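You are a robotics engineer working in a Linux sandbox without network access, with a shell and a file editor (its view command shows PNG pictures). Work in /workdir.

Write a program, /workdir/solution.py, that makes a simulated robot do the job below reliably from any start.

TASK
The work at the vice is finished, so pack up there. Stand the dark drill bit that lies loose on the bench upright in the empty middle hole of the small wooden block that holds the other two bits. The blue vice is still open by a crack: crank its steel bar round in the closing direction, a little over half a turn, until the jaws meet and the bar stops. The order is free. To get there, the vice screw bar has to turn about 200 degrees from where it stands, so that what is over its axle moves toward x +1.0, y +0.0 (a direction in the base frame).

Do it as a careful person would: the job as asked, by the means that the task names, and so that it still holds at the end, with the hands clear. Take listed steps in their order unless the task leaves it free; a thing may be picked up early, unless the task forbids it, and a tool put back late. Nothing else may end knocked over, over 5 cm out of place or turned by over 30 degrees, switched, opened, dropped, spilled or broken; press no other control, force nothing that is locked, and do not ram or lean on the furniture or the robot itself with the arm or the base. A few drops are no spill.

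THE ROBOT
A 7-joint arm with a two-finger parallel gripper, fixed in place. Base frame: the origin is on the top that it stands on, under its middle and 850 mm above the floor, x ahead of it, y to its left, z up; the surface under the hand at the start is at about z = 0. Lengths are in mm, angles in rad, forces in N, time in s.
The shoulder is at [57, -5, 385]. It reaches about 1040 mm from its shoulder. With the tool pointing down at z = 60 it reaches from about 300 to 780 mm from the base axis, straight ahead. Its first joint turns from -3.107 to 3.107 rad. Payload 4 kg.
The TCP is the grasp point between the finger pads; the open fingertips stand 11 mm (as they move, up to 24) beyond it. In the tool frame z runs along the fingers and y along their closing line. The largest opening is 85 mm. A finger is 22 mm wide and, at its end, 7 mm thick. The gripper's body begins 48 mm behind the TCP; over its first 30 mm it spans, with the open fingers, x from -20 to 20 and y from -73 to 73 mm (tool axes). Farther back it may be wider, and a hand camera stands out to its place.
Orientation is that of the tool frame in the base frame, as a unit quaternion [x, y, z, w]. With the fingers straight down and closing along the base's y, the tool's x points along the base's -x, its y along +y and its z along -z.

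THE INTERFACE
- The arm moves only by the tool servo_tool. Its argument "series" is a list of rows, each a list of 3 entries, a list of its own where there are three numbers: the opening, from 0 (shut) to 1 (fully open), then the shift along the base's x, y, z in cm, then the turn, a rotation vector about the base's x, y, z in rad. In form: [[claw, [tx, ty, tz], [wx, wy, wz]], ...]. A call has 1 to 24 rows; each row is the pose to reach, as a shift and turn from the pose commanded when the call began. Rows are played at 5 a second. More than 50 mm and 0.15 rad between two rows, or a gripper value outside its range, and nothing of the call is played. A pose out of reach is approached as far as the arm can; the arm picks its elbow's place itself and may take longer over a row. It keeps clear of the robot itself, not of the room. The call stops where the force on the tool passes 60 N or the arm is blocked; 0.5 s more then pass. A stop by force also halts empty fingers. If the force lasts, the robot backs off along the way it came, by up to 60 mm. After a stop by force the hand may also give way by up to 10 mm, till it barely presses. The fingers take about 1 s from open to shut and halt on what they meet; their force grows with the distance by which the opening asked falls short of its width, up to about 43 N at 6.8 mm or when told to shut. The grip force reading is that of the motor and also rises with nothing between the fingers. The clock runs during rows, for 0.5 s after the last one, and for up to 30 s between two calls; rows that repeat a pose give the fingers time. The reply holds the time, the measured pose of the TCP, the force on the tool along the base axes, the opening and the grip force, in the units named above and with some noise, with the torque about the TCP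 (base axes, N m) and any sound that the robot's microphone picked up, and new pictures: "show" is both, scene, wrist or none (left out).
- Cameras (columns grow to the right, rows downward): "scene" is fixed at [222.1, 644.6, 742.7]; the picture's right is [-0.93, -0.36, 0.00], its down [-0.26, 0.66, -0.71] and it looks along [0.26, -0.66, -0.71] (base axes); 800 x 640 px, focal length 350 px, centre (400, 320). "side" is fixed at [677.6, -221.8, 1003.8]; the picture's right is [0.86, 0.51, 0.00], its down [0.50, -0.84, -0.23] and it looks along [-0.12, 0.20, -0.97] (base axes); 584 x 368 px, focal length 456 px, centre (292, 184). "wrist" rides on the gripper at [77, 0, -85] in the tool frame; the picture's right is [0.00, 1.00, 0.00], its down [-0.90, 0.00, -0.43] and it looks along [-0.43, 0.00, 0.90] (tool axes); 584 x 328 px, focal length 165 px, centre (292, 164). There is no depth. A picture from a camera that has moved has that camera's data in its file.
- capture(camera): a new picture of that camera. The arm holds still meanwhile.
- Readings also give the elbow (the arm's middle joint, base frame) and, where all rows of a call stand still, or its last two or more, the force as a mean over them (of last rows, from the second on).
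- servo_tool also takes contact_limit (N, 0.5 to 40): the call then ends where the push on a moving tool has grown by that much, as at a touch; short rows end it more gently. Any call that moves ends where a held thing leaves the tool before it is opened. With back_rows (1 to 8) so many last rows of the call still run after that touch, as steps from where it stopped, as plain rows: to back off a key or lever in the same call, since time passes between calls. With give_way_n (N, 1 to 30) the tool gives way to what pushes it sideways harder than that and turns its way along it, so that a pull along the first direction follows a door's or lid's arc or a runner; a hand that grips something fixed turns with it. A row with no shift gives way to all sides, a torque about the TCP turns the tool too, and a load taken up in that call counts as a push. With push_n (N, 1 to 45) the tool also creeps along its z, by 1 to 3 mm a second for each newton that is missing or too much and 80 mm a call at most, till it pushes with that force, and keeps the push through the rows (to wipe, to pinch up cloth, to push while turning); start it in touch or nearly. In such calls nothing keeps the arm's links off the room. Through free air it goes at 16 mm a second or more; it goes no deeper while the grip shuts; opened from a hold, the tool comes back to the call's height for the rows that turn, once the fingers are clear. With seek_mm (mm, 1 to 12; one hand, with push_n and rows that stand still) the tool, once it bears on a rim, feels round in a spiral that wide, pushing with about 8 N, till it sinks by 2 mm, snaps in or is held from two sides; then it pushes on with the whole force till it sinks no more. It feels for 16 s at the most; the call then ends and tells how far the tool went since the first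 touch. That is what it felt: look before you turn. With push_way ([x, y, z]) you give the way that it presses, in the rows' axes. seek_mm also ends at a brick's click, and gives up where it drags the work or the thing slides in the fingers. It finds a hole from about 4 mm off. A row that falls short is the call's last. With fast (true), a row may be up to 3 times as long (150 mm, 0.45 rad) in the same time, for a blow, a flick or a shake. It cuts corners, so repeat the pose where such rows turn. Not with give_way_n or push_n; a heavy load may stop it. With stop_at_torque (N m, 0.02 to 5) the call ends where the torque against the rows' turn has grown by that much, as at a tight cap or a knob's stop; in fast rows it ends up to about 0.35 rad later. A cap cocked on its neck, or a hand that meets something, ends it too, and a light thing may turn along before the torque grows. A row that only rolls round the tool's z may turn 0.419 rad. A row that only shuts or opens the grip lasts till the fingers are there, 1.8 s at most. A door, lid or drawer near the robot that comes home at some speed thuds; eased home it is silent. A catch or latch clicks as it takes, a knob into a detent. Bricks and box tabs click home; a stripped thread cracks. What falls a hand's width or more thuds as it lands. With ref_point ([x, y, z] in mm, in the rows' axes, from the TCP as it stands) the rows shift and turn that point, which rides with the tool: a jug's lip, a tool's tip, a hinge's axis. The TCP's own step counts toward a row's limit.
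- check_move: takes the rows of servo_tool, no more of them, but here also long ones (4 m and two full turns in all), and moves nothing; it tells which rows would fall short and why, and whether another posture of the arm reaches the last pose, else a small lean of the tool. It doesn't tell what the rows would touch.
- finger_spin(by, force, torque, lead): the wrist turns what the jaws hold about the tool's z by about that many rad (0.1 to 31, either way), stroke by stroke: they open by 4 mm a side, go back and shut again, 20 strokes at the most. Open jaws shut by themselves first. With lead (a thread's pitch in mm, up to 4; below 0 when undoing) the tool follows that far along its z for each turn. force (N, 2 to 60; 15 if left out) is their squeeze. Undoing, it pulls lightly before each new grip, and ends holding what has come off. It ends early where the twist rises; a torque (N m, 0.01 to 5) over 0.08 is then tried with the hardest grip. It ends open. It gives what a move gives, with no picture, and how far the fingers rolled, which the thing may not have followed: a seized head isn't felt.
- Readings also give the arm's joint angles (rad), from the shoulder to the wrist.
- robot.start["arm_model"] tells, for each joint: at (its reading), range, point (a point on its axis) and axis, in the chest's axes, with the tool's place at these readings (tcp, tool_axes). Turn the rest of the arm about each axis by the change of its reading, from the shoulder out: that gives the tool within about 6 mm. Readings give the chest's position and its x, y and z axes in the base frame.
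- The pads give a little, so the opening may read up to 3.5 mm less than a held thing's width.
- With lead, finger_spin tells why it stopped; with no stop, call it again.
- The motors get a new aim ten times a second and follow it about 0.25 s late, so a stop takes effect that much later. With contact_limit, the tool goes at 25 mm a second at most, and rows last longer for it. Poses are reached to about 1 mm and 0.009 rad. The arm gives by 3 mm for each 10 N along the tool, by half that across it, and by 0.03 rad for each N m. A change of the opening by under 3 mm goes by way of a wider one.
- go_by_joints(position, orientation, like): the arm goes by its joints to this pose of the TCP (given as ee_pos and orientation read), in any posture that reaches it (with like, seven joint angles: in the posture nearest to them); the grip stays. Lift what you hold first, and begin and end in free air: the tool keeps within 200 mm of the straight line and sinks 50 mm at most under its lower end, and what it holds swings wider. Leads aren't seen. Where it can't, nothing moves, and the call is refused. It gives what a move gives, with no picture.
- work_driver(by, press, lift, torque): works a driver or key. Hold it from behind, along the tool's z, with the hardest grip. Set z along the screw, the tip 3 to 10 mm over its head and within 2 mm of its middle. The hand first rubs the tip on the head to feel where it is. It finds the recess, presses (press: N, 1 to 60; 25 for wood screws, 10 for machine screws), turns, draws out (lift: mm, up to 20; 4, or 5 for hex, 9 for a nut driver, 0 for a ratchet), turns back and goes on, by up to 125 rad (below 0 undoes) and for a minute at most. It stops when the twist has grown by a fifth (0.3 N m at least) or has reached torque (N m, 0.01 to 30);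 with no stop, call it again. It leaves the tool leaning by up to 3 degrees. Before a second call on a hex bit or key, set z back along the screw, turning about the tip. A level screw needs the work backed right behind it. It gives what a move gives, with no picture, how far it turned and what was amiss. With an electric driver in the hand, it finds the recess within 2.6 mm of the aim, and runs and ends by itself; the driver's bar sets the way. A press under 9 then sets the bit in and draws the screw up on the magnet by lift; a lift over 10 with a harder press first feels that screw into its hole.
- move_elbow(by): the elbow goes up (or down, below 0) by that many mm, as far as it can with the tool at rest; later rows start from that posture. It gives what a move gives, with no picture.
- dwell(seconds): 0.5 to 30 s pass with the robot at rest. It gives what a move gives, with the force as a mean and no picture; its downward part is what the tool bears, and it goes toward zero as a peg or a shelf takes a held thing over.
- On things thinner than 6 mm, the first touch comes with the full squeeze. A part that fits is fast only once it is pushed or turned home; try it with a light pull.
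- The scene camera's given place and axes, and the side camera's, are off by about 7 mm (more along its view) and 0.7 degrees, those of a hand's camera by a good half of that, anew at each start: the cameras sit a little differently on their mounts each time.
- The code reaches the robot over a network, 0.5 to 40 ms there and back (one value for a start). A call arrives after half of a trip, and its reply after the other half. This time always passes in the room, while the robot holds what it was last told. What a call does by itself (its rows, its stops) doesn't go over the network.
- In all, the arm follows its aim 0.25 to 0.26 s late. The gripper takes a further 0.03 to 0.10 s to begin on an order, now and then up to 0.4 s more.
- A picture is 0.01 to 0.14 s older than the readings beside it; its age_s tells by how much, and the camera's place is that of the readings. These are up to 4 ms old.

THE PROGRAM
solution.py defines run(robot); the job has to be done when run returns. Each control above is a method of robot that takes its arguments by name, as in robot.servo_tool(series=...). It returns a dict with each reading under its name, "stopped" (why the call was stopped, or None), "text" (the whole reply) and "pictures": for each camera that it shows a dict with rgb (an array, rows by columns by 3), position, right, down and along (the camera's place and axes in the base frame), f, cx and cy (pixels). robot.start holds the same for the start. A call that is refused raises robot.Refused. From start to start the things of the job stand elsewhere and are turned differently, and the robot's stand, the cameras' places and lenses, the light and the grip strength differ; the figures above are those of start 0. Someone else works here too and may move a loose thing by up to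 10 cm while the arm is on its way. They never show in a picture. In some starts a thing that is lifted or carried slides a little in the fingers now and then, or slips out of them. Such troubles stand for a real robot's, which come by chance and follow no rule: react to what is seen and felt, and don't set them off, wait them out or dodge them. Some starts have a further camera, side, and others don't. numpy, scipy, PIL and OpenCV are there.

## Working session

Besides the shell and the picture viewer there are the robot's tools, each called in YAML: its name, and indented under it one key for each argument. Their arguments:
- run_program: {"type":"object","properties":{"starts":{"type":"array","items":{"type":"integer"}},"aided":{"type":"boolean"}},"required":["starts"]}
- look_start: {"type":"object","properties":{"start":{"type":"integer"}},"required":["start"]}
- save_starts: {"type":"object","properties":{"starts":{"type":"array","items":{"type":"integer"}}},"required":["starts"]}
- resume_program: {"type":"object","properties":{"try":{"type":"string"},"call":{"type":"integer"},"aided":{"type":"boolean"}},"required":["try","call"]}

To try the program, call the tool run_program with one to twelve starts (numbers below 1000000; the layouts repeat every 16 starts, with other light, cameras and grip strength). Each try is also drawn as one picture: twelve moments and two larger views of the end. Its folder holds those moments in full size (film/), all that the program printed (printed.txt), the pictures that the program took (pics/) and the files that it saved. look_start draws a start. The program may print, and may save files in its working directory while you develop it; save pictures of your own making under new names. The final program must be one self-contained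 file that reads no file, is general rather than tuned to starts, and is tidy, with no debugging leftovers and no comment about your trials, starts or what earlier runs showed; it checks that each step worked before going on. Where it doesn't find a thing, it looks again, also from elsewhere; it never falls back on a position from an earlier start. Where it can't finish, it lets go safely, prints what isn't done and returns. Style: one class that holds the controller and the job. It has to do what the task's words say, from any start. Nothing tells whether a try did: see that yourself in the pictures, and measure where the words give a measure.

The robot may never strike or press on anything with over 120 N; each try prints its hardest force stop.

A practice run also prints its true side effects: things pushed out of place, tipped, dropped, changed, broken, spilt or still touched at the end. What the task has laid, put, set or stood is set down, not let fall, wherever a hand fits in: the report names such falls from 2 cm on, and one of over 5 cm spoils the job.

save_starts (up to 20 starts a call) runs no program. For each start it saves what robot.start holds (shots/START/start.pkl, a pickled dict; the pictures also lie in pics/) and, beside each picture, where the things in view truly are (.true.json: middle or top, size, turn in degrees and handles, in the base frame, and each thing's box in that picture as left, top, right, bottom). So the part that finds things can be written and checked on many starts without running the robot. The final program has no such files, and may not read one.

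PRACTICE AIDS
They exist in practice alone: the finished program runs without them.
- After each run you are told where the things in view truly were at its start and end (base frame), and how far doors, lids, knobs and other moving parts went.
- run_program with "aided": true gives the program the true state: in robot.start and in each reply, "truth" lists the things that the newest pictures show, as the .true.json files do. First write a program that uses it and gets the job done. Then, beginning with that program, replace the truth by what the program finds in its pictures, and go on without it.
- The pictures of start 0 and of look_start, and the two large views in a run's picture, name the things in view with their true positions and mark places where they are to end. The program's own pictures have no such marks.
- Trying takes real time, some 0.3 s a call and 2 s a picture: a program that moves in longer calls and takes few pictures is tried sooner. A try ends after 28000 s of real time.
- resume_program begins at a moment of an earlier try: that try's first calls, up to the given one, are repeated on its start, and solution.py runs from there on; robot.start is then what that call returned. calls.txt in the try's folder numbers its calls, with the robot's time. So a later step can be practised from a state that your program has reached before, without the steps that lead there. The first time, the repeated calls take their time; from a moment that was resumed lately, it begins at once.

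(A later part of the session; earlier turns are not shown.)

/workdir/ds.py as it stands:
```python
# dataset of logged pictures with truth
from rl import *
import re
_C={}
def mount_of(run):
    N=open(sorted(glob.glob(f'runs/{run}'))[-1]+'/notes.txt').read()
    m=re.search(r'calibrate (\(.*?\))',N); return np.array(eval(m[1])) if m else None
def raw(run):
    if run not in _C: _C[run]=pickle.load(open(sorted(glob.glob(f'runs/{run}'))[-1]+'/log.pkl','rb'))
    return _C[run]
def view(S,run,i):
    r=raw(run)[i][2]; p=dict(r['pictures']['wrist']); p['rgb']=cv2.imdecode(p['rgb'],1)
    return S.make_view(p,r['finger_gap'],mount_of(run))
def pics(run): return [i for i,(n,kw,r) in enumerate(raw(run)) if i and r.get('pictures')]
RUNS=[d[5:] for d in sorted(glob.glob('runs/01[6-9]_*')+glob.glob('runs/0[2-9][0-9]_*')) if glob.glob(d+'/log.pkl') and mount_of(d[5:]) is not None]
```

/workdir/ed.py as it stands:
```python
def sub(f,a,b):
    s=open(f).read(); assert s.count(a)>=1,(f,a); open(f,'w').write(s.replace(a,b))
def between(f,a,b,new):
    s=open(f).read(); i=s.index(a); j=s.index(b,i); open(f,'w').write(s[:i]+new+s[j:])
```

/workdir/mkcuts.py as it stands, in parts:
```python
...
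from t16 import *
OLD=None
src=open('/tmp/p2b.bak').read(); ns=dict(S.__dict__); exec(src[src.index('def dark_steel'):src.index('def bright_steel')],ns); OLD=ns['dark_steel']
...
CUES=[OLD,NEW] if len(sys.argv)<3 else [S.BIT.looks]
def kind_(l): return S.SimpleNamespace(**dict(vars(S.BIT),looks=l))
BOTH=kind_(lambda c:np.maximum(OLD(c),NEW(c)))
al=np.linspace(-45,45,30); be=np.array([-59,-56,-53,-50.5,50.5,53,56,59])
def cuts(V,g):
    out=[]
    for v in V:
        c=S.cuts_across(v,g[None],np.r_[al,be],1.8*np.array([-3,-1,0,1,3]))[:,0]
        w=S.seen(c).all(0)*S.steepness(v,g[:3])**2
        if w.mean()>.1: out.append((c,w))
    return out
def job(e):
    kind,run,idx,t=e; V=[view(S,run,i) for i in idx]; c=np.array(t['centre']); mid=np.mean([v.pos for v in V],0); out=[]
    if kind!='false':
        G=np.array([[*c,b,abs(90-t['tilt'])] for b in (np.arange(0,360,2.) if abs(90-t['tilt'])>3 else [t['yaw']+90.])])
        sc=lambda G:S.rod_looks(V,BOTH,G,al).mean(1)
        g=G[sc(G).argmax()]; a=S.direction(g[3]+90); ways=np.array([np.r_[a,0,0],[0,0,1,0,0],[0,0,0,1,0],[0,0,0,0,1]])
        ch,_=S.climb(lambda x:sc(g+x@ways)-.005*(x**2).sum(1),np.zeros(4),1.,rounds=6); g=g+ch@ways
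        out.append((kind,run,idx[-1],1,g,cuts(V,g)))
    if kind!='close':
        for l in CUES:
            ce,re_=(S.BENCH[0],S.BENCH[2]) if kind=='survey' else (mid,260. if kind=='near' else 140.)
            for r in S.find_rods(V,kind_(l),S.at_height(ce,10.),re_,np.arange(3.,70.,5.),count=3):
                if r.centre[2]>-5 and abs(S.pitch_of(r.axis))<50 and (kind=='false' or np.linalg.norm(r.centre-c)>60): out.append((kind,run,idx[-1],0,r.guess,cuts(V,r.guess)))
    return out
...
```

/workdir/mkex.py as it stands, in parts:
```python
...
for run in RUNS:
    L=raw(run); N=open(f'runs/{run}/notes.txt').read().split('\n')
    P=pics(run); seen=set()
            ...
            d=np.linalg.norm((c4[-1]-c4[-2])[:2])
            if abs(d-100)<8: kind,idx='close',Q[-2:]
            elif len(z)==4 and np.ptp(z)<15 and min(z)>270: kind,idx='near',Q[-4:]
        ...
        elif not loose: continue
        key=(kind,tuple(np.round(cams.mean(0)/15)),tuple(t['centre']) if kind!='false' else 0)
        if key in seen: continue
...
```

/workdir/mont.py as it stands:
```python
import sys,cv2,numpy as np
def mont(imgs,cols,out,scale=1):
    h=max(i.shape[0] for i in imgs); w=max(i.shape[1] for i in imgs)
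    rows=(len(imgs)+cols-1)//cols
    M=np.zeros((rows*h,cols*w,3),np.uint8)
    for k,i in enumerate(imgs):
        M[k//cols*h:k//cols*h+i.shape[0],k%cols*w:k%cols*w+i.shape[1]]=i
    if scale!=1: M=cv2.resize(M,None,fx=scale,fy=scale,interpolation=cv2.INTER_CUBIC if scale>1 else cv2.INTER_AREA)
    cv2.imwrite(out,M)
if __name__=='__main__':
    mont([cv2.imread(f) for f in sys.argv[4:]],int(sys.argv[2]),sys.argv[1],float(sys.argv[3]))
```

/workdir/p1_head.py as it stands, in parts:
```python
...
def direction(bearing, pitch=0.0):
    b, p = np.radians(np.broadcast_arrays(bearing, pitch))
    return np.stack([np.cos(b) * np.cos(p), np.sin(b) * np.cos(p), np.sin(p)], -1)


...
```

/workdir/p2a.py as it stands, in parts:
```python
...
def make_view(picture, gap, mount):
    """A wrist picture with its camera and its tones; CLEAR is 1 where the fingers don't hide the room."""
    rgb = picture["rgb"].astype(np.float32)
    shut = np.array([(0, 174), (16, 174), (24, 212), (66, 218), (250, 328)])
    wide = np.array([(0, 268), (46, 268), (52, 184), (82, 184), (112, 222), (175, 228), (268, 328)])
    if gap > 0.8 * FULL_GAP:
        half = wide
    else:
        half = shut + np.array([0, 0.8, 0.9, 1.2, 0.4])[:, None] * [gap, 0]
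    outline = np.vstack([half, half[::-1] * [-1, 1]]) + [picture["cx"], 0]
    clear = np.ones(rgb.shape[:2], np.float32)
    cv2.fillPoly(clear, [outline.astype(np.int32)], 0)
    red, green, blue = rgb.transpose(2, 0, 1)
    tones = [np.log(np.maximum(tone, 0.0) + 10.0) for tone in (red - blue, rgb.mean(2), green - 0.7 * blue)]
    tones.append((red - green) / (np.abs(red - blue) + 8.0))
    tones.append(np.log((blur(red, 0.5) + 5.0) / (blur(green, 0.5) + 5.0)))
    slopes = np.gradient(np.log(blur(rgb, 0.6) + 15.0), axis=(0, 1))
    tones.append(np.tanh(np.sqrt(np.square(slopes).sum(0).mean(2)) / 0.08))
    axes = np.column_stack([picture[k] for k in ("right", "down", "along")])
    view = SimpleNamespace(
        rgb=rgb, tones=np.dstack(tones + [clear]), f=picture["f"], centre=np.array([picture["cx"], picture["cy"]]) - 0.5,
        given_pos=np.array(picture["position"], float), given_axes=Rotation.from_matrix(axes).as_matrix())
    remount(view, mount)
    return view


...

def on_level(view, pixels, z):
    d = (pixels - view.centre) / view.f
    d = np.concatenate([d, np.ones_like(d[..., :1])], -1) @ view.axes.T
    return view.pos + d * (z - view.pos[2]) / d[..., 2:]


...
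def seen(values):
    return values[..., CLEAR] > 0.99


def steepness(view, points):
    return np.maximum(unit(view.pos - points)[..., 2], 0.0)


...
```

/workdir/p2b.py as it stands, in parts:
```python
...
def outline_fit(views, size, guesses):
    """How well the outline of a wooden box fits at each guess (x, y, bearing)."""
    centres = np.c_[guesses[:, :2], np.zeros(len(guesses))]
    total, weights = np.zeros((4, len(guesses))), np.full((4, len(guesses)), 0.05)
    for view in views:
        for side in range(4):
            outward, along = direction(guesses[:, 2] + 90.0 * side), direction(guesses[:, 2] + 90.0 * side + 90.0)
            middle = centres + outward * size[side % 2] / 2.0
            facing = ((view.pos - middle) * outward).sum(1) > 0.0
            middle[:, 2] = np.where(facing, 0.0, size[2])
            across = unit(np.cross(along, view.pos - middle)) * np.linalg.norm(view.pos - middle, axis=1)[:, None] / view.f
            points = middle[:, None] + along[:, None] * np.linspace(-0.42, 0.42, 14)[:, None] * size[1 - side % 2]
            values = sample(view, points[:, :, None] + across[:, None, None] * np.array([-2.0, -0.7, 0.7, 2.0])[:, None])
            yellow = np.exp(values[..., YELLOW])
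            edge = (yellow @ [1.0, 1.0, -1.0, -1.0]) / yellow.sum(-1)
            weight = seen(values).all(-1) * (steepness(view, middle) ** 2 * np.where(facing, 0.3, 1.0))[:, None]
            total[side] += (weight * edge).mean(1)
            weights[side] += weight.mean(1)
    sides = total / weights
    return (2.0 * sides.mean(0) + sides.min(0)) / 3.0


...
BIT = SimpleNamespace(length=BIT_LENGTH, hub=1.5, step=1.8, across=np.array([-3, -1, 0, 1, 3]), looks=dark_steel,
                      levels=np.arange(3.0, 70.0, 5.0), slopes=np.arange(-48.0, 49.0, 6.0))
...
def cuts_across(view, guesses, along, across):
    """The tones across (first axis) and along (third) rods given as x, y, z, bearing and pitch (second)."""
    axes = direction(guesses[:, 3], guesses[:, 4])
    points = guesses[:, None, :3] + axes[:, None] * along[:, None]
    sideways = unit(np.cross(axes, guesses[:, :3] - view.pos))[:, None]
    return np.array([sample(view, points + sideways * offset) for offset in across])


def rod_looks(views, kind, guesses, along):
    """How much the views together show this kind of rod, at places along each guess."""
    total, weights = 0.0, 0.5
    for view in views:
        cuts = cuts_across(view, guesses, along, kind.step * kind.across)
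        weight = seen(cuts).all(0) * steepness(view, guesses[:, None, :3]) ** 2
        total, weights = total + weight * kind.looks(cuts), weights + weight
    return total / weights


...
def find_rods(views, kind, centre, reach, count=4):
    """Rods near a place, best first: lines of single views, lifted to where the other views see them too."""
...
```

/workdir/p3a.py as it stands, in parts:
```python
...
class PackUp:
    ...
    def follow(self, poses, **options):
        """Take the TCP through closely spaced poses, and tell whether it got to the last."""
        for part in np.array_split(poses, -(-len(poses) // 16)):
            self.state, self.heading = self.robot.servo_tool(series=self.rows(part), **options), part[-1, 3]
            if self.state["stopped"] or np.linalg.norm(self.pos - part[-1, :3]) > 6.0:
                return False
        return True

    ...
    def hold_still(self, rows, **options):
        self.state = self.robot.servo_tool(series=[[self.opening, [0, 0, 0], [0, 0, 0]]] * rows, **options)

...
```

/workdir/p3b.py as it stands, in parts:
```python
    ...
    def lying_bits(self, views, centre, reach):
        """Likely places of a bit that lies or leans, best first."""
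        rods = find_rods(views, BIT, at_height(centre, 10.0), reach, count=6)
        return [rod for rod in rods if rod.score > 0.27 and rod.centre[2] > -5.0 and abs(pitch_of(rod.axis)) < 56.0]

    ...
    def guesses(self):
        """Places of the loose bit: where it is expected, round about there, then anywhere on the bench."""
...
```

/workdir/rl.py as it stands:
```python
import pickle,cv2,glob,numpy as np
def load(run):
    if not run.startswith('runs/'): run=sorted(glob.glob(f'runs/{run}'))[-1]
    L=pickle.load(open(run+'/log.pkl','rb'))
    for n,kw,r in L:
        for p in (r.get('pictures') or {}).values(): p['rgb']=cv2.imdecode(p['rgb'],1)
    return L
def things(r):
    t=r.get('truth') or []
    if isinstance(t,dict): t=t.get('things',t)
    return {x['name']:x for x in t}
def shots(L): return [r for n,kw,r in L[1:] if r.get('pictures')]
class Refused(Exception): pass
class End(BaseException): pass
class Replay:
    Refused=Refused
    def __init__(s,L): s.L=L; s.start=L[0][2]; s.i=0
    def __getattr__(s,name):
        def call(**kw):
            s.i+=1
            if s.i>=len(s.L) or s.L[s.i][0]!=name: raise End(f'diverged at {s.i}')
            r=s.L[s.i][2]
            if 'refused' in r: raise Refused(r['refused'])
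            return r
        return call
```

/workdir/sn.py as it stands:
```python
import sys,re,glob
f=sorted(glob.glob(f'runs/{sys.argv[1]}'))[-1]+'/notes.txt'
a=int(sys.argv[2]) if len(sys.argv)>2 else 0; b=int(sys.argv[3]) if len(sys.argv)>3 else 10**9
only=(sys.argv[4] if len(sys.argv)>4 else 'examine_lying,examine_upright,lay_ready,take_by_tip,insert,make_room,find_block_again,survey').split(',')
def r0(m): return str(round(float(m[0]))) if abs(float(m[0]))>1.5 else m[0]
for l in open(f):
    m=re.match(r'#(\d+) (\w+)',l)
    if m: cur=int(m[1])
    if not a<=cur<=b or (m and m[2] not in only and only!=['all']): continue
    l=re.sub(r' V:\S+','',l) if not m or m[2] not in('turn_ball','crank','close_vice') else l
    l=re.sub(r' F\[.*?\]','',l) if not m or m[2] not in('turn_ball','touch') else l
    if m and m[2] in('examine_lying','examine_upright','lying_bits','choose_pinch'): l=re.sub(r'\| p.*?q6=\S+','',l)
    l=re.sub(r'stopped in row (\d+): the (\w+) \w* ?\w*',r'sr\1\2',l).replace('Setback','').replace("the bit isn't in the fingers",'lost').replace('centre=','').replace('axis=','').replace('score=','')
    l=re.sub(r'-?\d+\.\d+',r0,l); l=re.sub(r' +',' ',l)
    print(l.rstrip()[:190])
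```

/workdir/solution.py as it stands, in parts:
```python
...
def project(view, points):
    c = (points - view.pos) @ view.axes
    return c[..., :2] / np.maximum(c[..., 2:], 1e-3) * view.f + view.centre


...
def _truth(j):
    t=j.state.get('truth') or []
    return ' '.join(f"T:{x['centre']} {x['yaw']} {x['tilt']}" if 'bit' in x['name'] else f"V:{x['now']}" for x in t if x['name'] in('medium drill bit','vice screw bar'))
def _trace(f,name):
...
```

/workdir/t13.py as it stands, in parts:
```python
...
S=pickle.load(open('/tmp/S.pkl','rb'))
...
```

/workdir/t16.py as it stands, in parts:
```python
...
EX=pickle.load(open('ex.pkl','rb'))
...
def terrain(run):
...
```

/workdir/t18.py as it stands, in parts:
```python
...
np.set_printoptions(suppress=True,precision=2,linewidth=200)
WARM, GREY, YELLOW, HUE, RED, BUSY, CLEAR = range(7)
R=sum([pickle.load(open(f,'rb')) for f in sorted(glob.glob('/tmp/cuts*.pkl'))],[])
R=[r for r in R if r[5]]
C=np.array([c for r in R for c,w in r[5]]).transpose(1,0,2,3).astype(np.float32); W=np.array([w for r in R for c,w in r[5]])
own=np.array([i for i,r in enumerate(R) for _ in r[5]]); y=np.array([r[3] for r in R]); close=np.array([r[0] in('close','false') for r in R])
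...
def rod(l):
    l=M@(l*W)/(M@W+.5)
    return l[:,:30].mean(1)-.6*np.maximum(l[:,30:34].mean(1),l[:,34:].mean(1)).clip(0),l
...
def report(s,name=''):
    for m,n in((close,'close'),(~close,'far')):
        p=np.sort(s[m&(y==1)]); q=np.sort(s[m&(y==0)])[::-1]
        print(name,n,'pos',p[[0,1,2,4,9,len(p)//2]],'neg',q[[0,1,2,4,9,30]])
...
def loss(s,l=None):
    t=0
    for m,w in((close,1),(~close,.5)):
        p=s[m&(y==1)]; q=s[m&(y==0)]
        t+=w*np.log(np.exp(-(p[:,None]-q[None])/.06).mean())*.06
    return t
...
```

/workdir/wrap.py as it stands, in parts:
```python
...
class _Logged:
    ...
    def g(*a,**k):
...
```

```bash
cd /workdir && for s in 9 12 8; do echo == $s; python3 sn.py 019_start$s 0 $([ $s = 8 ] && echo 1000 || echo 720) examine_upright,upright_bit,take_by_tip,insert,make_room,choose_grip,lay_ready | grep -v "^DROP" | awk '!/upright_bit/ || ++n<5' | head -32; done; python3 sn.py 019_start10 60 150 lying_bits,examine_lying,lay_ready
```

```text
== 9
SCEN ['on_block', 'flush', 'on_offcut', 'retrace', 'by_block']
#64 lay_ready None | p(493,-89,89,94,-0.09) g16 q6=0.5 T:[494, -99, 38] -176 90
#95 choose_grip (491,-66,38,94,-50) | p(541,-54,151,94,1.3) g16 q6=0.7 T:[494, -99, 38] -176 90
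#98 take_by_tip !("the bit's tip is out of reach") | p(493,-53,93,94,-50) g16 q6=0.6 T:[494, -99, 38] -176 90
#131 choose_grip (491,-66,38,95,-50) | p(549,-48,152,94,1.2) g16 q6=0.7 T:[494, -99, 38] -176 90
#138 take_by_tip None | p(490,-58,45,95,-50) g5 q6=0.5 T:[494, -99, 38] -175 90
STAGE on_block
#150 insert !("lost") | p(481,-296,165,234,40) g0.0 q6=1.3 T:[427, -383, 23] -38 104
STAGE flush
#213 lay_ready None | p(480,-88,89,4,0.00) g16 q6=0.5 T:[471, -87, 3] -85 90
#290 upright_bit {(501,-83,47) (0.00,0.00,1.00) 0.06} | p(419,-52,106,189,2) g16 q6=0.4 T:[471, -87, 3] -85 90
#304 upright_bit {(499,-85,47) (0.00,0.00,1.00) 0.02} | p(609,-128,150,60,22) g16 q6=0.9 T:[471, -87, 3] -85 90
#304 examine_upright None T:[471, -87, 3] -85 90
#475 upright_bit {(495,-85,47) (0.00,0.00,1.00) 0.00} | p(408,0.00,206,119,-21) g16 q6=0.4 T:[471, -87, 3] -85 90
#487 upright_bit {(496,-85,47) (0.00,0.00,1.00) 0.07} | p(605,-130,143,60,22) g16 q6=0.8 T:[471, -87, 3] -85 90
#487 examine_upright None T:[471, -87, 3] -85 90
== 12
SCEN ['retrace', 'by_block', 'on_block', 'flush', 'on_offcut']
#62 lay_ready None | p(540,-87,87,94,0.24) g16 q6=0.6 T:[543, -101, 38] -176 90
#93 choose_grip (541,-68,38,94,-50) | p(595,-53,152,94,1.4) g16 q6=0.9 T:[543, -101, 38] -176 90
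#101 take_by_tip None | p(540,-60,46,94,-50) g5 q6=0.6 T:[543, -101, 38] -176 91
STAGE retrace
#110 insert !('staged') | p(472,-310,118,81,40) g5 q6=1.4 T:[473, -302, 77] -167 1
#167 choose_grip (542,-68,38,94,-50) | p(588,-52,152,94,1.1) g16 q6=0.8 T:[544, -101, 38] -176 90
#173 take_by_tip None | p(541,-59,45,94,-50) g6 q6=0.7 T:[544, -101, 38] -176 91
STAGE by_block
#183 insert !("lost") | p(477,-305,136,81,40) g0.0 q6=1.4 T:[483, -260, 47] -166 0
#232 upright_bit {(483,-259,47) (0.00,0.00,1.00) 0.14} | p(392,-66,138,128,-0.00) g16 q6=0.4 T:[483, -260, 47] -166 0
#245 upright_bit {(484,-259,47) (0.00,0.00,1.00) 0.46} | p(568,-329,152,42,21) g16 q6=1.0 T:[483, -260, 47] -166 0
#245 examine_upright {(483,-260,46) (0.00,0.00,1.00)} T:[483, -260, 47] -166 0
#245 choose_grip (483,-260,79,260,40) | p(568,-329,152,42,21) g16 q6=1.0 T:[483, -260, 47] -166 0
#255 take_by_tip None | p(485,-253,88,260,40) g6 q6=0.8 T:[484, -260, 47] -166 0
STAGE on_block
#266 insert !("lost") | p(463,-345,162,81,40) g0.0 q6=2 T:[471, -301, 77] 14 0
#301 upright_bit {(472,-301,77) (0.00,0.00,1.00) 0.18} | p(457,-233,170,94,-24) g16 q6=0.4 T:[471, -301, 77] 14 0
#314 upright_bit {(472,-300,77) (0.00,0.00,1.00) 0.53} | p(554,-379,180,37,21) g16 q6=1.1 T:[471, -301, 77] 14 0
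#314 examine_upright {(472,-301,76) (0.00,0.00,1.00)} T:[471, -301, 77] 14 0
#314 choose_grip (472,-301,109,220,40) | p(554,-379,180,37,21) g16 q6=1.1 T:[471, -301, 77] 14 0
#321 take_by_tip None | p(477,-296,118,220,40) g6 q6=1.2 T:[471, -301, 77] 18 0
STAGE retrace
#330 insert !('staged') | p(472,-309,117,81,40) g6 q6=1.5 T:[473, -302, 77] -121 0
#400 examine_upright {(474,-299,77) (0.00,0.00,1.00)} T:[474, -298, 77] 18 0
#400 choose_grip (474,-299,110,20,40) | p(555,-382,180,38,22) g16 q6=1.1 T:[474, -298, 77] 18 0
#406 take_by_tip None | p(468,-301,119,20,40) g6 q6=0.6 T:[474, -299, 77] 17 0
STAGE retrace
#416 insert !('staged') | p(471,-308,119,81,41) g6 q6=1.4 T:[473, -301, 77] 78 1
#499 examine_upright {(471,-299,76) (0.00,0.00,1.00)} T:[471, -299, 77] 17 0
#499 choose_grip (471,-299,109,220,40) | p(541,-375,187,38,24) g16 q6=1.1 T:[471, -299, 77] 17 0
#508 take_by_tip None | p(477,-294,116,220,40) g6 q6=1.2 T:[471, -299, 77] 17 0
== 8
SCEN ['by_block', 'on_block', 'flush', 'on_offcut', 'retrace']
#64 lay_ready None | p(544,-87,92,94,-0.09) g16 q6=0.6 T:[544, -101, 38] -176 90
#95 choose_grip (542,-69,38,93,-50) | p(595,-51,152,94,1.2) g16 q6=0.9 T:[544, -101, 38] -176 90
#102 take_by_tip None | p(542,-60,44,93,-50) g6 q6=0.7 T:[544, -101, 38] -177 92
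STAGE by_block
#113 insert !("lost") | p(543,-204,133,260,40) g0.1 q6=1.0 T:[579, -221, 3] -41 90
#171 lay_ready !("lost") | p(588,-211,24,230,0.11) g0.0 q6=0.7 T:[498, -206, 3] 118 90
#232 lay_ready None | p(454,-139,89,274,0.09) g16 q6=0.4 T:[452, -107, 38] -175 90
#264 choose_grip (450,-76,38,94,-50) | p(506,-51,147,94,-1.1) g16 q6=0.7 T:[452, -107, 38] -175 90
#270 take_by_tip None | p(450,-67,46,94,-50) g6 q6=0.5 T:[453, -107, 38] -174 91
STAGE on_block
#282 insert !("lost") | p(560,-251,164,260,40) g0.0 q6=1.0 T:[552, -294, 77] -78 2
#393 upright_bit {(552,-294,77) (0.00,0.00,1.00) 0.43} | p(774,-272,119,153,-17) g16 q6=0.9 T:[552, -294, 77] -78 2
#407 upright_bit {(552,-294,77) (0.00,0.00,1.00) 0.59} | p(644,-371,174,42,22) g16 q6=1.3 T:[552, -294, 77] -78 2
#407 examine_upright {(552,-295,75) (0.00,0.00,1.00)} T:[552, -294, 77] -78 2
#407 choose_grip (552,-295,108,300,40) | p(644,-371,174,42,22) g16 q6=1.3 T:[552, -294, 77] -78 2
#417 take_by_tip None | p(548,-288,117,300,40) g5 q6=0.8 T:[551, -294, 77] -78 1
STAGE retrace
#426 insert !('staged') | p(553,-287,117,260,40) g5 q6=1.1 T:[552, -294, 77] -119 1
#494 upright_bit {(552,-293,77) (0.00,0.00,1.00) 0.55} | p(756,-216,104,110,-13) g16 q6=1.1 T:[551, -294, 77] -79 0
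#507 upright_bit {(552,-293,77) (0.00,0.00,1.00) 0.58} | p(638,-368,182,42,23) g16 q6=1.3 T:[551, -294, 77] -79 0
#507 examine_upright {(552,-294,75) (0.00,0.00,1.00)} T:[551, -294, 77] -79 0
#507 choose_grip (552,-294,108,280,40) | p(638,-368,182,42,23) g16 q6=1.3 T:[551, -294, 77] -79 0
#518 take_by_tip None | p(550,-287,116,280,40) g6 q6=0.8 T:[551, -293, 77] -79 0
STAGE retrace
#526 insert !('staged') | p(556,-288,116,259,40) g6 q6=1.1 T:[555, -294, 77] -100 0
#593 examine_upright {(552,-292,76) (0.00,0.00,1.00)} T:[552, -293, 77] -79 0
#593 choose_grip (552,-292,108,280,40) | p(632,-362,186,42,22) g16 q6=1.2 T:[552, -293, 77] -79 0
#602 take_by_tip None | p(550,-286,117,280,40) g6 q6=0.8 T:[552, -293, 77] -79 0
STAGE retrace
#610 insert !('staged') | p(554,-288,117,259,40) g6 q6=1.1 T:[552, -295, 77] -99 0
#678 examine_upright {(551,-291,76) (0.00,0.00,1.00)} T:[551, -291, 77] -79 0
#63 lay_ready None | p(531,-90,89,4,0.12) g16 q6=0.7 T:[521, -91, 3] 94 90
#96 lying_bits [{(522,-90,2) (0.97,0.05,-0.22) 0.30}] T:[521, -91, 3] 94 90
#96 examine_lying None T:[521, -91, 3] 94 90
#112 lying_bits [] T:[521, -91, 3] 94 90
#147 lying_bits [{(824,-352,10) (-0.94,0.32,0.12) 0.36} {(785,-269,4) (-0.25,0.97,0.01) 0.34} {(784,-267,4) (-0.25,0.97,-0.01) 0.34} {(846,135,69) (0.94,0.12,-0.31) 0.30}] T:[521, -91, 3] 94
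```

```bash
cd /workdir && python3 sn.py 019_start8 140 172 all | cut -c1-170; python3 sn.py 019_start8 690 1000 examine_lying,choose_pinch,touch,make_room,lay_ready | cut -c1-170;  python3 - <<'E'
from ds import *
L=raw('019_start9')
for i in range(95,99):
    n,kw,r=L[i]; print(i,n,len(kw.get('series',[])),r.get('ee_pos'),np.round(r.get('joint angles',[0]),1),(r.get('stopped') or '')[:100],'|',[l[:250] for l in r['text'].split('\n') if 'short' in l or 'reach' in l][:1])
E
python3 - <<'E'
from ds import *
import solution as S
from mont import mont
ims=[]
for run,c in (('019_start10',96),('019_start9',245),('019_start12',650),('019_start8',800)):
    L=raw(run); N=open(f'runs/{run}/notes.txt').read(); k=N.index('STAGE flush'); c=int(re.search(r'#(\d+) examine_lying',N[k:])[1])
    for i in [i for i in pics(run) if i<=c][-3:]:
        v=view(S,run,i); b=things(L[i][2])['medium drill bit']; x,y=S.project(v,np.array(b['centre']))
        ims.append((255*(cv2.getRectSubPix(v.rgb,(90,120),(x,y))/255)**.6).astype('uint8')[...,::-1])
    print(run,c,b['centre'])
mont(ims,6,'v/a.png',3)
E
```

```text
#149 lying_bits [{(578,-221,3) (0.65,0.76,-0.05) 0.82} {(576,-223,3) (0.64,0.77,0.03) 0.81} {(576,-223,2) (0.64,0.77,0.05) 0.81} {(490,-374,13) (0.11,0.71,0.70) 0.41}] T:
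#162 lying_bits [{(578,-222,2) (0.65,0.76,-0.02) 0.82} {(562,-240,7) (0.70,0.71,-0.08) 0.48} {(593,-205,2) (0.36,0.65,0.67) 0.28}] T:[579, -221, 3] -41 90
#162 examine_lying {(578,-222,3) (0.65,0.76,0.00) 0.82} T:[579, -221, 3] -41 90
#162 overhang 0.00
#162 choose_rest [(542,-103,38) 94] | p(647,-217,118,50,0.52) g16 q6=1.1 T:[579, -221, 3] -41 90
#162 choose_pinch [(588,-211,3,229,-0.00) -1 15 -0.00] T:[579, -221, 3] -41 90
#167 touch False | p(589,-211,31,230,-0.35) g16 F[0.4, 0.5, 1.2] q6=0.7 T:[498, -206, 3] 118 90
#170 touch True | p(588,-211,24,230,0.11) g16 F[-0.5, 0.1, -0.1] q6=0.7 sr7force:[498, -206, 3] 118 90
#171 lay_ready !("lost") | p(588,-211,24,230,0.11) g0.0 q6=0.7 T:[498, -206, 3] 118 90
#694 touch False | p(554,-288,134,259,40) g6 F[0.4, 0.0, 0.8] q6=1.1 T:[552, -295, 94] -99 1
#696 touch True | p(554,-289,117,259,40) g6 F[0.2, -0.7, -0.2] q6=1.1 sr11force:[553, -296, 77] -99 0
STAGE retrace
#703 touch True | p(550,-281,117,280,40) g6 F[-1.1, 0.7, -0.3] q6=0.8 sr11force:[552, -288, 77] -78 0
#752 examine_lying None T:[552, -288, 77] -78 0
#772 touch False | p(552,-284,114,260,40) g16 F[-0.9, -0.2, 0.1] q6=1.0 T:[552, -288, 77] -78 0
#778 touch False | p(555,-289,134,260,40) g6 F[-0.3, 0.1, -0.5] q6=1.1 T:[554, -295, 95] -79 0
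#780 touch True | p(554,-288,116,259,40) g6 F[-0.2, -0.4, -0.5] q6=1.0 sr12force:[553, -295, 77] -79 0
STAGE retrace
#786 touch True | p(557,-282,116,260,40) g6 F[-0.5, -0.6, 0.8] q6=1.0 sr12force:[556, -288, 77] -78 0
#836 examine_lying {(560,-344,22) (0.28,0.88,0.40) 0.79} T:[560, -345, 18] 125 111
STAGE flush
#836 choose_pinch [(564,-331,28,72,23) 1 15 23] T:[560, -345, 18] 125 111
#840 touch False | p(560,-338,56,72,23) g16 F[0.5, 0.1, -0.5] q6=1.2 T:[560, -345, 18] 125 111
#842 touch False | p(563,-340,43,73,24) g16 F[0.4, 0.3, 0.2] q6=1.2 T:[560, -345, 18] 125 111
#846 touch True | p(531,-90,59,4,-0.34) g6 F[0.3, -0.2, -0.3] q6=0.6 sr5force:[516, -91, 39] 102 87
#848 lay_ready None | p(531,-89,90,4,-0.11) g16 q6=0.7 T:[522, -78, 3] -86 90
#895 examine_lying {(521,-79,3) (-1.00,-0.07,0.00) 0.78} T:[522, -78, 3] -86 90
#895 choose_pinch [(536,-78,3,184,0.00) 1 -15 0.00] T:[522, -78, 3] -86 90
#899 touch True | p(537,-78,59,184,-0.45) g16 F[-0.8, 0.9, 0.8] q6=0.5 sr5force:[522, -78, 3] -86 90
#901 touch False | p(536,-65,35,184,0.34) g16 F[0.1, -0.6, 0.1] q6=0.5 T:[522, -78, 3] -86 90
#902 touch False | p(536,-80,36,184,-0.13) g16 F[0.6, 2, 0.8] q6=0.5 T:[522, -78, 3] -86 90
#903 make_room None | p(536,-79,35,184,-0.34) g16 q6=0.5 T:[522, -78, 3] -86 90
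#903 lay_ready !('there was no room for the fingers round the bit') | p(536,-79,35,184,-0.34) g16 q6=0.5 T:[522, -78, 3] -86 90
#937 examine_lying {(520,-79,3) (-1.00,-0.07,0.00) 0.78} T:[522, -78, 3] -86 90
#937 choose_pinch [(535,-78,3,184,0.00) 1 -15 0.00] T:[522, -78, 3] -86 90
#941 touch False | p(536,-77,34,184,-0.23) g16 F[0.4, 0.2, 0.2] q6=0.5 T:[522, -78, 3] -86 90
#943 touch True | p(537,-78,24,184,0.23) g16 F[-0.7, -0.1, 0.4] q6=0.5 sr8force:[522, -78, 3] -86 90
#947 touch True | p(453,-130,59,91,0.08) g6 F[-0.9, 0.9, 1.5] q6=0.4 sr9force:[453, -115, 38] -179 90
#949 lay_ready None | p(453,-130,88,91,0.08) g16 q6=0.4 T:[453, -115, 38] -179 90
#980 examine_lying {(453,-114,37) (-0.01,1.00,0.00) 0.80} T:[453, -115, 38] -179 90
#984 touch False | p(452,-72,44,90,-50) g16 F[-0.4, -0.6, 0.5] q6=0.5 T:[453, -115, 38] -179 90
STAGE on_offcut
#991 touch True | p(452,-168,124,90,40) g5 F[-0.2, 0.5, 0.8] q6=1.2 sr10force:[452, -161, 82] 158 1
95 servo_tool 1 [540.9, -54.3, 151.3] [ 0.   0.7  0.2  1.7 -0.2  0.7 -1.2]  | []
96 check_move 11 None [0]  | ['every row is in reach']
97 check_move 11 None [0]  | ['every row is in reach']
98 servo_tool 11 [493.4, -53.2, 93.4] [ 0.9  1.2  0.8  1.8  0.1  0.6 -2. ]  | []
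019_start10 96 [521.0, -91.0, 3.0]
019_start9 260 [471.0, -87.0, 3.0]
019_start12 623 [515.0, -90.0, 3.0]
019_start8 895 [522.0, -78.0, 3.0]
```

View /workdir/v/a.png

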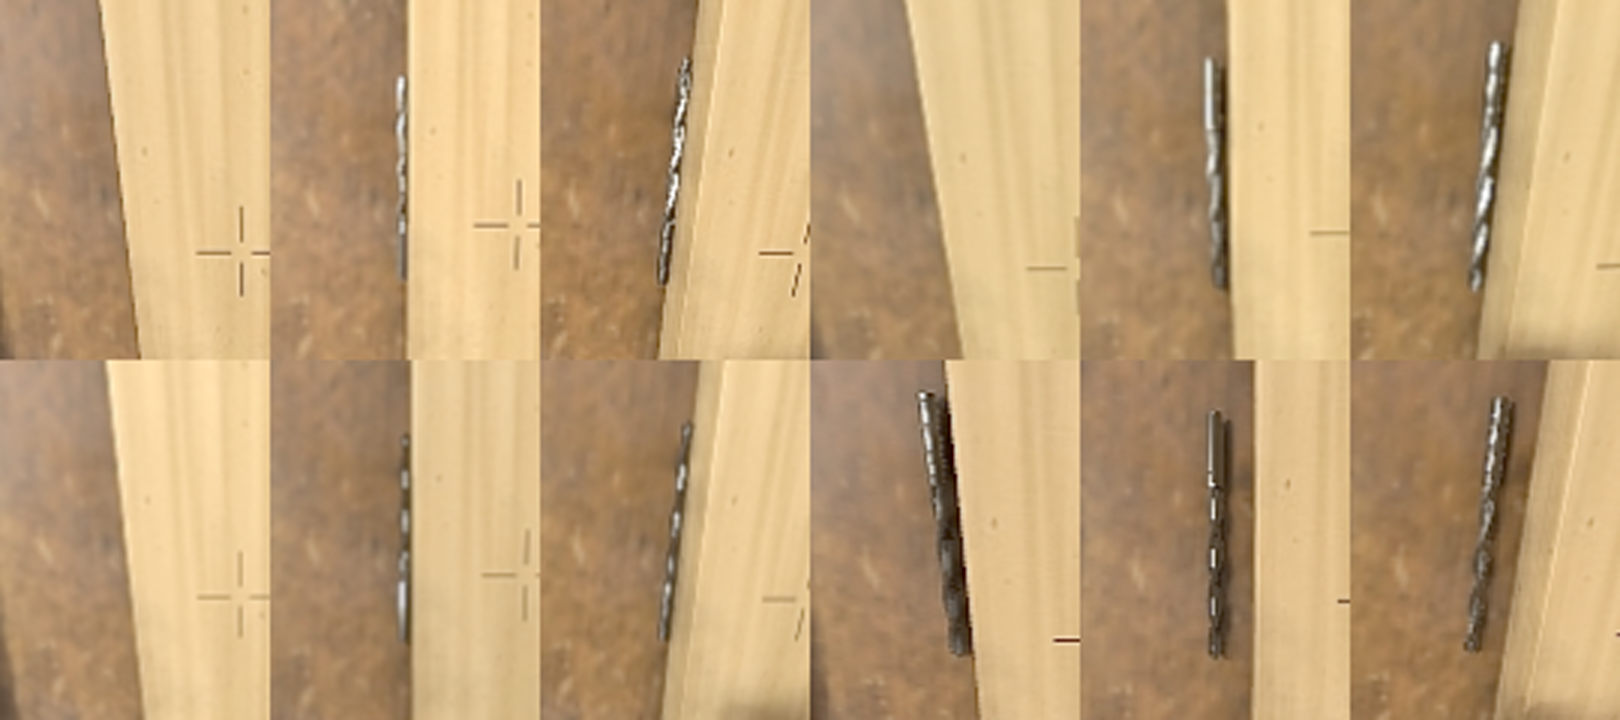

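```bash
cd /workdir && python3 - <<'E'
from ed import *
sub('mkex.py',"if abs(d-100)<8: kind,idx='close',Q[-2:]","if run>='019':\n                k=len(L[Q[-3]][0]) and max(z[1:])<262 and np.linalg.norm((c4[-1]-c4[-3])[:2])<135\n                if k: kind,idx='close',Q[-3:]\n                elif min(z)>255: kind,idx='near',Q[-4:]\n                else: continue\n            elif abs(d-100)<8: kind,idx='close',Q[-2:]")
sub('mkex.py',"        key=(kind","        if t['tilt']<10 and kind!='false': continue\n        key=(kind")
E
python3 mkex.py; cat > t22.py <<'E'
from t16 import *
np.set_printoptions(suppress=True,precision=2,linewidth=200)
n=0
for kind,run,idx,t in EX:
    if run[:3]=='019' and kind=='close' and t['centre'][2]==3 and -92<t['centre'][1]<-85:
        print(run,idx,t['centre'],t['yaw'])
        for i in idx:
            v=view(S,run,i); g=np.array([[*t['centre'],t['yaw']+90,0]])
            c=np.median(S.cuts_across(v,g,np.linspace(-40,40,20),1.8*np.arange(-4,5))[:,0],1)
            print('  R',c[:,S.RED],'W',c[:,S.WARM].round(1),'G',c[:,S.GREY].round(1))
        n+=1
        if n%2==0 and n>=6: break
E
python3 t22.py | awk 'NR%8<=4 && NR%8>0'
```

```text
Counter({'close': 124, 'false': 119, 'near': 55, 'survey': 30})
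019_start10 [87, 91, 96] [521.0, -91.0, 3.0] 94.0
  R [0.37 0.23 0.23 0.24 0.24 0.24 0.24 0.24 0.24] W [4.4 4.7 4.8 4.8 4.8 4.8 4.9 4.9 4.9] G [4.4 5.2 5.2 5.2 5.2 5.2 5.2 5.2 5.2]
  R [0.37 0.35 0.24 0.14 0.33 0.23 0.21 0.25 0.25] W [4.4 4.3 4.1 3.8 3.9 4.5 4.8 4.9 4.9] G [4.5 4.5 4.6 4.8 3.5 4.9 5.3 5.2 5.2]
  R [0.41 0.39 0.34 0.14 0.13 0.27 0.24 0.25 0.26] W [4.3 4.3 4.1 3.6 3.5 4.1 4.5 4.7 4.7] G [4.4 4.4 4.2 4.6 4.4 4.  4.9 5.  4.9]
019_start10 [705, 709, 714] [521.0, -91.0, 3.0] 94.0
  R [0.35 0.37 0.37 0.21 0.24 0.25 0.25 0.24 0.24] W [4.2 4.3 4.5 4.7 4.8 4.8 4.8 4.8 4.8] G [4.4 4.4 4.3 5.3 5.2 5.1 5.1 5.2 5.2]
  R [0.38 0.36 0.25 0.1  0.25 0.21 0.23 0.25 0.25] W [4.3 4.2 4.  3.6 3.8 4.5 4.8 4.8 4.9] G [4.4 4.4 4.4 5.  3.8 5.  5.2 5.2 5.2]
  R [0.41 0.39 0.32 0.12 0.11 0.29 0.25 0.26 0.25] W [4.3 4.3 4.1 3.7 3.5 4.  4.5 4.6 4.7] G [4.3 4.3 4.2 4.7 4.5 4.2 4.8 4.9 4.9]
019_start9 [238, 242, 247] [471.0, -87.0, 3.0] -85.0
  R [0.21 0.21 0.21 0.21 0.2  0.2  0.29 0.31 0.3 ] W [4.7 4.7 4.7 4.7 4.7 4.6 4.3 4.2 4.1] G [5.1 5.1 5.1 5.1 5.1 5.1 4.5 4.4 4.4]
  R [0.19 0.25 0.5  0.23 0.08 0.1  0.23 0.32 0.33] W [4.7 4.3 3.4 3.5 3.4 3.7 4.  4.2 4.3] G [5.2 4.5 3.1 3.7 4.4 4.8 4.4 4.4 4.4]
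  R [0.22 0.25 0.35 0.14 0.04 0.1  0.26 0.35 0.36] W [4.5 4.2 3.7 3.5 3.4 3.6 4.  4.2 4.3] G [4.9 4.4 3.4 4.  4.9 4.6 4.3 4.3 4.4]
```

```bash
cd /workdir && python3 - <<'E'
from ed import *
sub('p2a.py','WARM, GREY, YELLOW, HUE, RED, BUSY, CLEAR = range(7)','WARM, GREY, YELLOW, HUE, RED, BUSY, COVER, CLEAR = range(8)')
sub('p2a.py','np.dstack(tones + [clear])','np.dstack(tones + [np.zeros_like(clear), clear])')
sub('p2a.py','''def on_level''','''def cover(view, boxes):
    """Note in a view the heights of the boxes' tops, which hide what is lower."""
    heights = np.zeros(view.rgb.shape[:2], np.float32)
    for box in boxes:
        corners = np.array([(1, 1), (1, -1), (-1, -1), (-1, 1)]) * box.size[:2] / 2.0
        pixels = project(view, box.top + corners @ direction(box.bearing + np.array([0.0, 90.0])))
        if np.abs(pixels).max() < 5000.0:
            cv2.fillPoly(heights, [pixels.round().astype(np.int32)], box.size[2])
    view.tones[..., COVER] = heights


def on_level''')
sub('p2b.py','''    total, weights = 0.0, 0.5
    for view in views:
        cuts = cuts_across(view, guesses, along, kind.step * kind.across)
        weight = seen(cuts).all(0) * steepness(view, guesses[:, None, :3]) ** 2
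''','''    heights = guesses[:, 2:3] + np.sin(np.radians(guesses[:, 4:])) * along
    total, weights = 0.0, 0.5
    for view in views:
        cuts = cuts_across(view, guesses, along, kind.step * kind.across)
        weight = seen(cuts).all(0) * (cuts[2, ..., COVER] < heights + 12.0) * steepness(view, guesses[:, None, :3]) ** 2
''')
sub('p3b.py','''        rods = find_rods(views, BIT''','''        for view in views:
            cover(view, [self.block, self.offcut])
        rods = find_rods(views, BIT''')
sub('p3a.py','''            if self.state["stopped"] or np.linalg''','''            if not self.state["stopped"] and np.linalg.norm(self.pos - part[-1, :3]) > 4.0:
                self.hold_still(2)
            if self.state["stopped"] or np.linalg''')
sub('mkcuts.py',"w=S.seen(c).all(0)*","w=S.seen(c).all(0)*(c[2,:,S.COVER]<g[2]+np.sin(np.radians(g[4]))*np.r_[al,be]+12)*")
sub('mkcuts.py',"    if kind!='false':\n","    j=terrain(run); [S.cover(v,[j.block,j.offcut]) for v in V]\n    if kind!='false':\n")
sub('mkcuts.py',"np.arange(3.,70.,5.),","")
sub('mkcuts.py',"(kind=='false' or np.linalg.norm(r.centre-c)>60)","np.linalg.norm((r.centre-c)[:2])>(25 if kind=='false' else 60)")
between('mkcuts.py','OLD=None','al=np.lin','''def kind_(l): return S.SimpleNamespace(**dict(vars(S.BIT),looks=l))
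def loose(cuts):
    core = (cuts[1] + cuts[2] + cuts[3]) / 3.0
    dip = 0.9 * np.minimum(cuts[0], cuts[4]) + 0.05 * (cuts[0] + cuts[4]) - core
    cold, dark = 20.0 * dip[..., S.RED] + 5.0 * dip[..., S.WARM] - 0.8, 2.0 * dip[..., S.GREY] - 1.2
    unlike = np.maximum(np.abs(cuts[0] - cuts[4])[..., S.HUE] - 0.2, 0.0)
    return np.tanh(np.maximum(cold, dark).clip(-0.2)) * np.exp(-np.maximum(core[..., S.GREY] - 4.2, 0.0)*.7-15*unlike)
BOTH=kind_(loose); CUES=[loose]
''')
sub('t18.py','BUSY, CLEAR = range(7)','BUSY, COVER, CLEAR = range(8)')
sub('t18.py',"for c,w in r[5]]).transpose","for c,w in r[5] for c in [c[...,:6]]]).transpose")
E
./build.sh; time python3 mkcuts.py
```

```text
582 209
real	3m41.121s
user	6m41.909s
sys	0m28.290s
```

```bash
cd /workdir && cat > t19.py <<'E'
from t18 import *
flush=np.array([r[3]==1 and r[1][:3]=='019' and abs(r[4][2]-3)<4 and -93<r[4][1]<-85 for r in R])
sm=np.where((C[0][...,GREY]<C[4][...,GREY])[...,None],C[0],C[4])
def f(p):
    d=lo+p[0]*dif-core
    cold=p[1]*10*d[...,RED]+p[2]*d[...,WARM]-p[3]; dark=p[4]*d[...,GREY]-p[5]
    un=np.maximum(dif[...,HUE]-p[6]/10,0)
    return np.tanh(np.maximum(cold,dark).clip(-.2))*np.exp(-p[7]*10*un-p[8]*np.maximum(core[...,GREY]-p[9],0))
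def show(p):
    s=rod(f(np.array(p)))[0]; print(np.array(p),round(loss(s),3)); report(s); print(' flush close',np.sort(s[flush&close]),'far',np.sort(s[flush&~close])); return s
p0=[.15,2,5,.8,2,1.2,.6,1.5,1,4.2]
show(p0)
r=optimize.minimize(lambda p:loss(rod(f(p))[0]),p0,method='Powell',options=dict(maxfev=3000,xtol=.02,ftol=.003))
s=show(r.x)
for i in np.argsort(-s*(y==0))[:8]: print(R[i][:3],R[i][4].round(),s[i].round(2))
for i in np.argsort(s+9*(y==0))[:8]: print(R[i][:3],R[i][4].round(),s[i].round(2))
E
python3 t19.py
```

```text
[0.15 2.   5.   0.8  2.   1.2  0.6  1.5  1.   4.2 ] -0.508
 close pos [0.37 0.41 0.44 0.48 0.54 0.7 ] neg [0.51 0.42 0.4  0.39 0.36 0.31]
 far pos [0.25 0.27 0.28 0.4  0.44 0.66] neg [0.39 0.39 0.38 0.35 0.34 0.31]
 flush close [0.37 0.41 0.44 0.45 0.48 0.53 0.55 0.57 0.57 0.59] far [0.25 0.27 0.28 0.33 0.4  0.4  0.41 0.42 0.44 0.45 0.5  0.6 ]
[ 0.15  2.3   8.92  0.85 -1.97  1.18  1.16 79.57  8.7   4.59] -0.687
 close pos [0.49 0.55 0.56 0.57 0.61 0.75] neg [0.49 0.46 0.44 0.43 0.4  0.31]
 far pos [0.49 0.53 0.53 0.54 0.57 0.74] neg [0.41 0.39 0.38 0.35 0.33 0.28]
 flush close [0.67 0.68 0.68 0.68 0.71 0.71 0.73 0.73 0.74 0.74] far [0.49 0.53 0.53 0.54 0.57 0.58 0.58 0.61 0.61 0.61 0.67 0.72]
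('false', '019_start8', 665) [ 786. -281.   22.  107.   43.] 0.49
('false', '016_start3', 571) [ 500. -338.   43.   73.   21.] 0.46
('false', '018_start15', 304) [803. 138.  71.  -1.  -8.] 0.44
('false', '016_start3', 2845) [747. 110.  72.  -7. -27.] 0.43
('false', '016_start3', 563) [ 507. -306.   45.   88.   33.] 0.43
('survey', '018_start8', 941) [ 784. -266.    4.  103.   -0.] 0.41
('false', '019_start8', 482) [ 787. -280.   11.  108.   32.] 0.41
('false', '016_start3', 2522) [706. 100.  33.   6.  33.] 0.4
('close', '016_start0', 200) [652. -40.   3.  95.  -0.] 0.49
('survey', '019_start12', 674) [515. -90.   2.   3.   0.] 0.49
('near', '019_start12', 639) [515. -90.   3.   3.  -0.] 0.53
('near', '019_start9', 276) [471. -87.   4.   5.   0.] 0.53
('survey', '019_start9', 388) [471. -87.   3.   5.   0.] 0.54
('near', '017_start7', 130) [601. -28.   3. 271.   0.] 0.54
('survey', '016_start6', 21) [602. -28.   3. 270.   0.] 0.55
('close', '018_start8', 853) [ 459. -196.   29.   92.   35.] 0.55
```

```bash
cd /workdir && sed -i '/^p0=/,$d' t19.py && cat >> t19.py <<'E'
for p in ([.15,2.2,8,.85,0,9,1.2,4,3,4.45],[.15,2.2,8,1.0,0,9,1.2,4,2,4.3],[.1,2.2,8,1.0,0,9,1.3,5,3,4.4],[.1,2.2,8,1.0,2,1.2,1.3,5,3,4.4],[.1,2.2,8,1.0,0,9,1.6,5,3,4.4],[.1,2.2,8,1.0,0,9,1.3,5,3,4.1],[.1,2.2,8,1.0,0,9,1.3,5,3,4.7]): show(p)
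E
python3 t19.py
```

```text
[0.15 2.2  8.   0.85 0.   9.   1.2  4.   3.   4.45] -0.639
 close pos [0.5  0.52 0.53 0.57 0.59 0.74] neg [0.52 0.46 0.45 0.42 0.4  0.32]
 far pos [0.43 0.49 0.52 0.53 0.55 0.73] neg [0.42 0.39 0.38 0.37 0.34 0.32]
 flush close [0.64 0.68 0.68 0.7  0.71 0.72 0.72 0.73 0.73 0.74] far [0.43 0.49 0.53 0.54 0.56 0.58 0.59 0.59 0.6  0.61 0.62 0.71]
[0.15 2.2  8.   1.   0.   9.   1.2  4.   2.   4.3 ] -0.621
 close pos [0.46 0.49 0.51 0.55 0.57 0.72] neg [0.49 0.44 0.43 0.39 0.36 0.3 ]
 far pos [0.36 0.44 0.47 0.49 0.52 0.7 ] neg [0.39 0.36 0.34 0.34 0.33 0.3 ]
 flush close [0.59 0.62 0.64 0.65 0.69 0.69 0.69 0.7  0.71 0.71] far [0.36 0.44 0.49 0.5  0.5  0.55 0.56 0.56 0.56 0.56 0.58 0.65]
[0.1 2.2 8.  1.  0.  9.  1.3 5.  3.  4.4] -0.595
 close pos [0.44 0.47 0.54 0.54 0.57 0.72] neg [0.48 0.47 0.45 0.42 0.37 0.31]
 far pos [0.36 0.42 0.46 0.47 0.5  0.69] neg [0.4  0.39 0.38 0.36 0.35 0.31]
 flush close [0.59 0.64 0.64 0.65 0.7  0.7  0.7  0.71 0.72 0.72] far [0.36 0.42 0.47 0.48 0.48 0.53 0.56 0.56 0.56 0.57 0.57 0.68]
[0.1 2.2 8.  1.  2.  1.2 1.3 5.  3.  4.4] -0.605
 close pos [0.5  0.54 0.54 0.56 0.57 0.72] neg [0.48 0.47 0.45 0.42 0.37 0.32]
 far pos [0.36 0.43 0.47 0.47 0.5  0.7 ] neg [0.4  0.39 0.38 0.36 0.35 0.32]
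 flush close [0.59 0.64 0.64 0.65 0.7  0.7  0.7  0.71 0.72 0.72] far [0.36 0.43 0.47 0.48 0.48 0.53 0.56 0.56 0.56 0.57 0.57 0.68]
[0.1 2.2 8.  1.  0.  9.  1.6 5.  3.  4.4] -0.478
 close pos [0.44 0.47 0.54 0.54 0.57 0.72] neg [0.59 0.57 0.5  0.48 0.42 0.33]
 far pos [0.36 0.42 0.46 0.47 0.5  0.69] neg [0.57 0.55 0.54 0.52 0.5  0.43]
 flush close [0.59 0.64 0.64 0.65 0.7  0.7  0.71 0.71 0.72 0.72] far [0.36 0.42 0.47 0.48 0.48 0.53 0.56 0.56 0.56 0.57 0.57 0.68]
[0.1 2.2 8.  1.  0.  9.  1.3 5.  3.  4.1] -0.445
 close pos [0.3  0.33 0.35 0.36 0.4  0.59] neg [0.43 0.42 0.38 0.35 0.32 0.25]
 far pos [0.17 0.27 0.27 0.32 0.35 0.58] neg [0.35 0.35 0.35 0.34 0.33 0.26]
 flush close [0.38 0.4  0.47 0.49 0.51 0.53 0.54 0.54 0.54 0.58] far [0.17 0.27 0.27 0.33 0.34 0.34 0.35 0.39 0.41 0.41 0.41 0.47]
[0.1 2.2 8.  1.  0.  9.  1.3 5.  3.  4.7] -0.502
 close pos [0.44 0.47 0.54 0.56 0.6  0.77] neg [0.6  0.51 0.51 0.48 0.47 0.4 ]
 far pos [0.48 0.48 0.48 0.5  0.52 0.75] neg [0.55 0.52 0.51 0.48 0.47 0.41]
 flush close [0.69 0.74 0.75 0.76 0.76 0.77 0.77 0.78 0.78 0.78] far [0.48 0.52 0.53 0.54 0.65 0.68 0.68 0.69 0.69 0.71 0.73 0.76]
```

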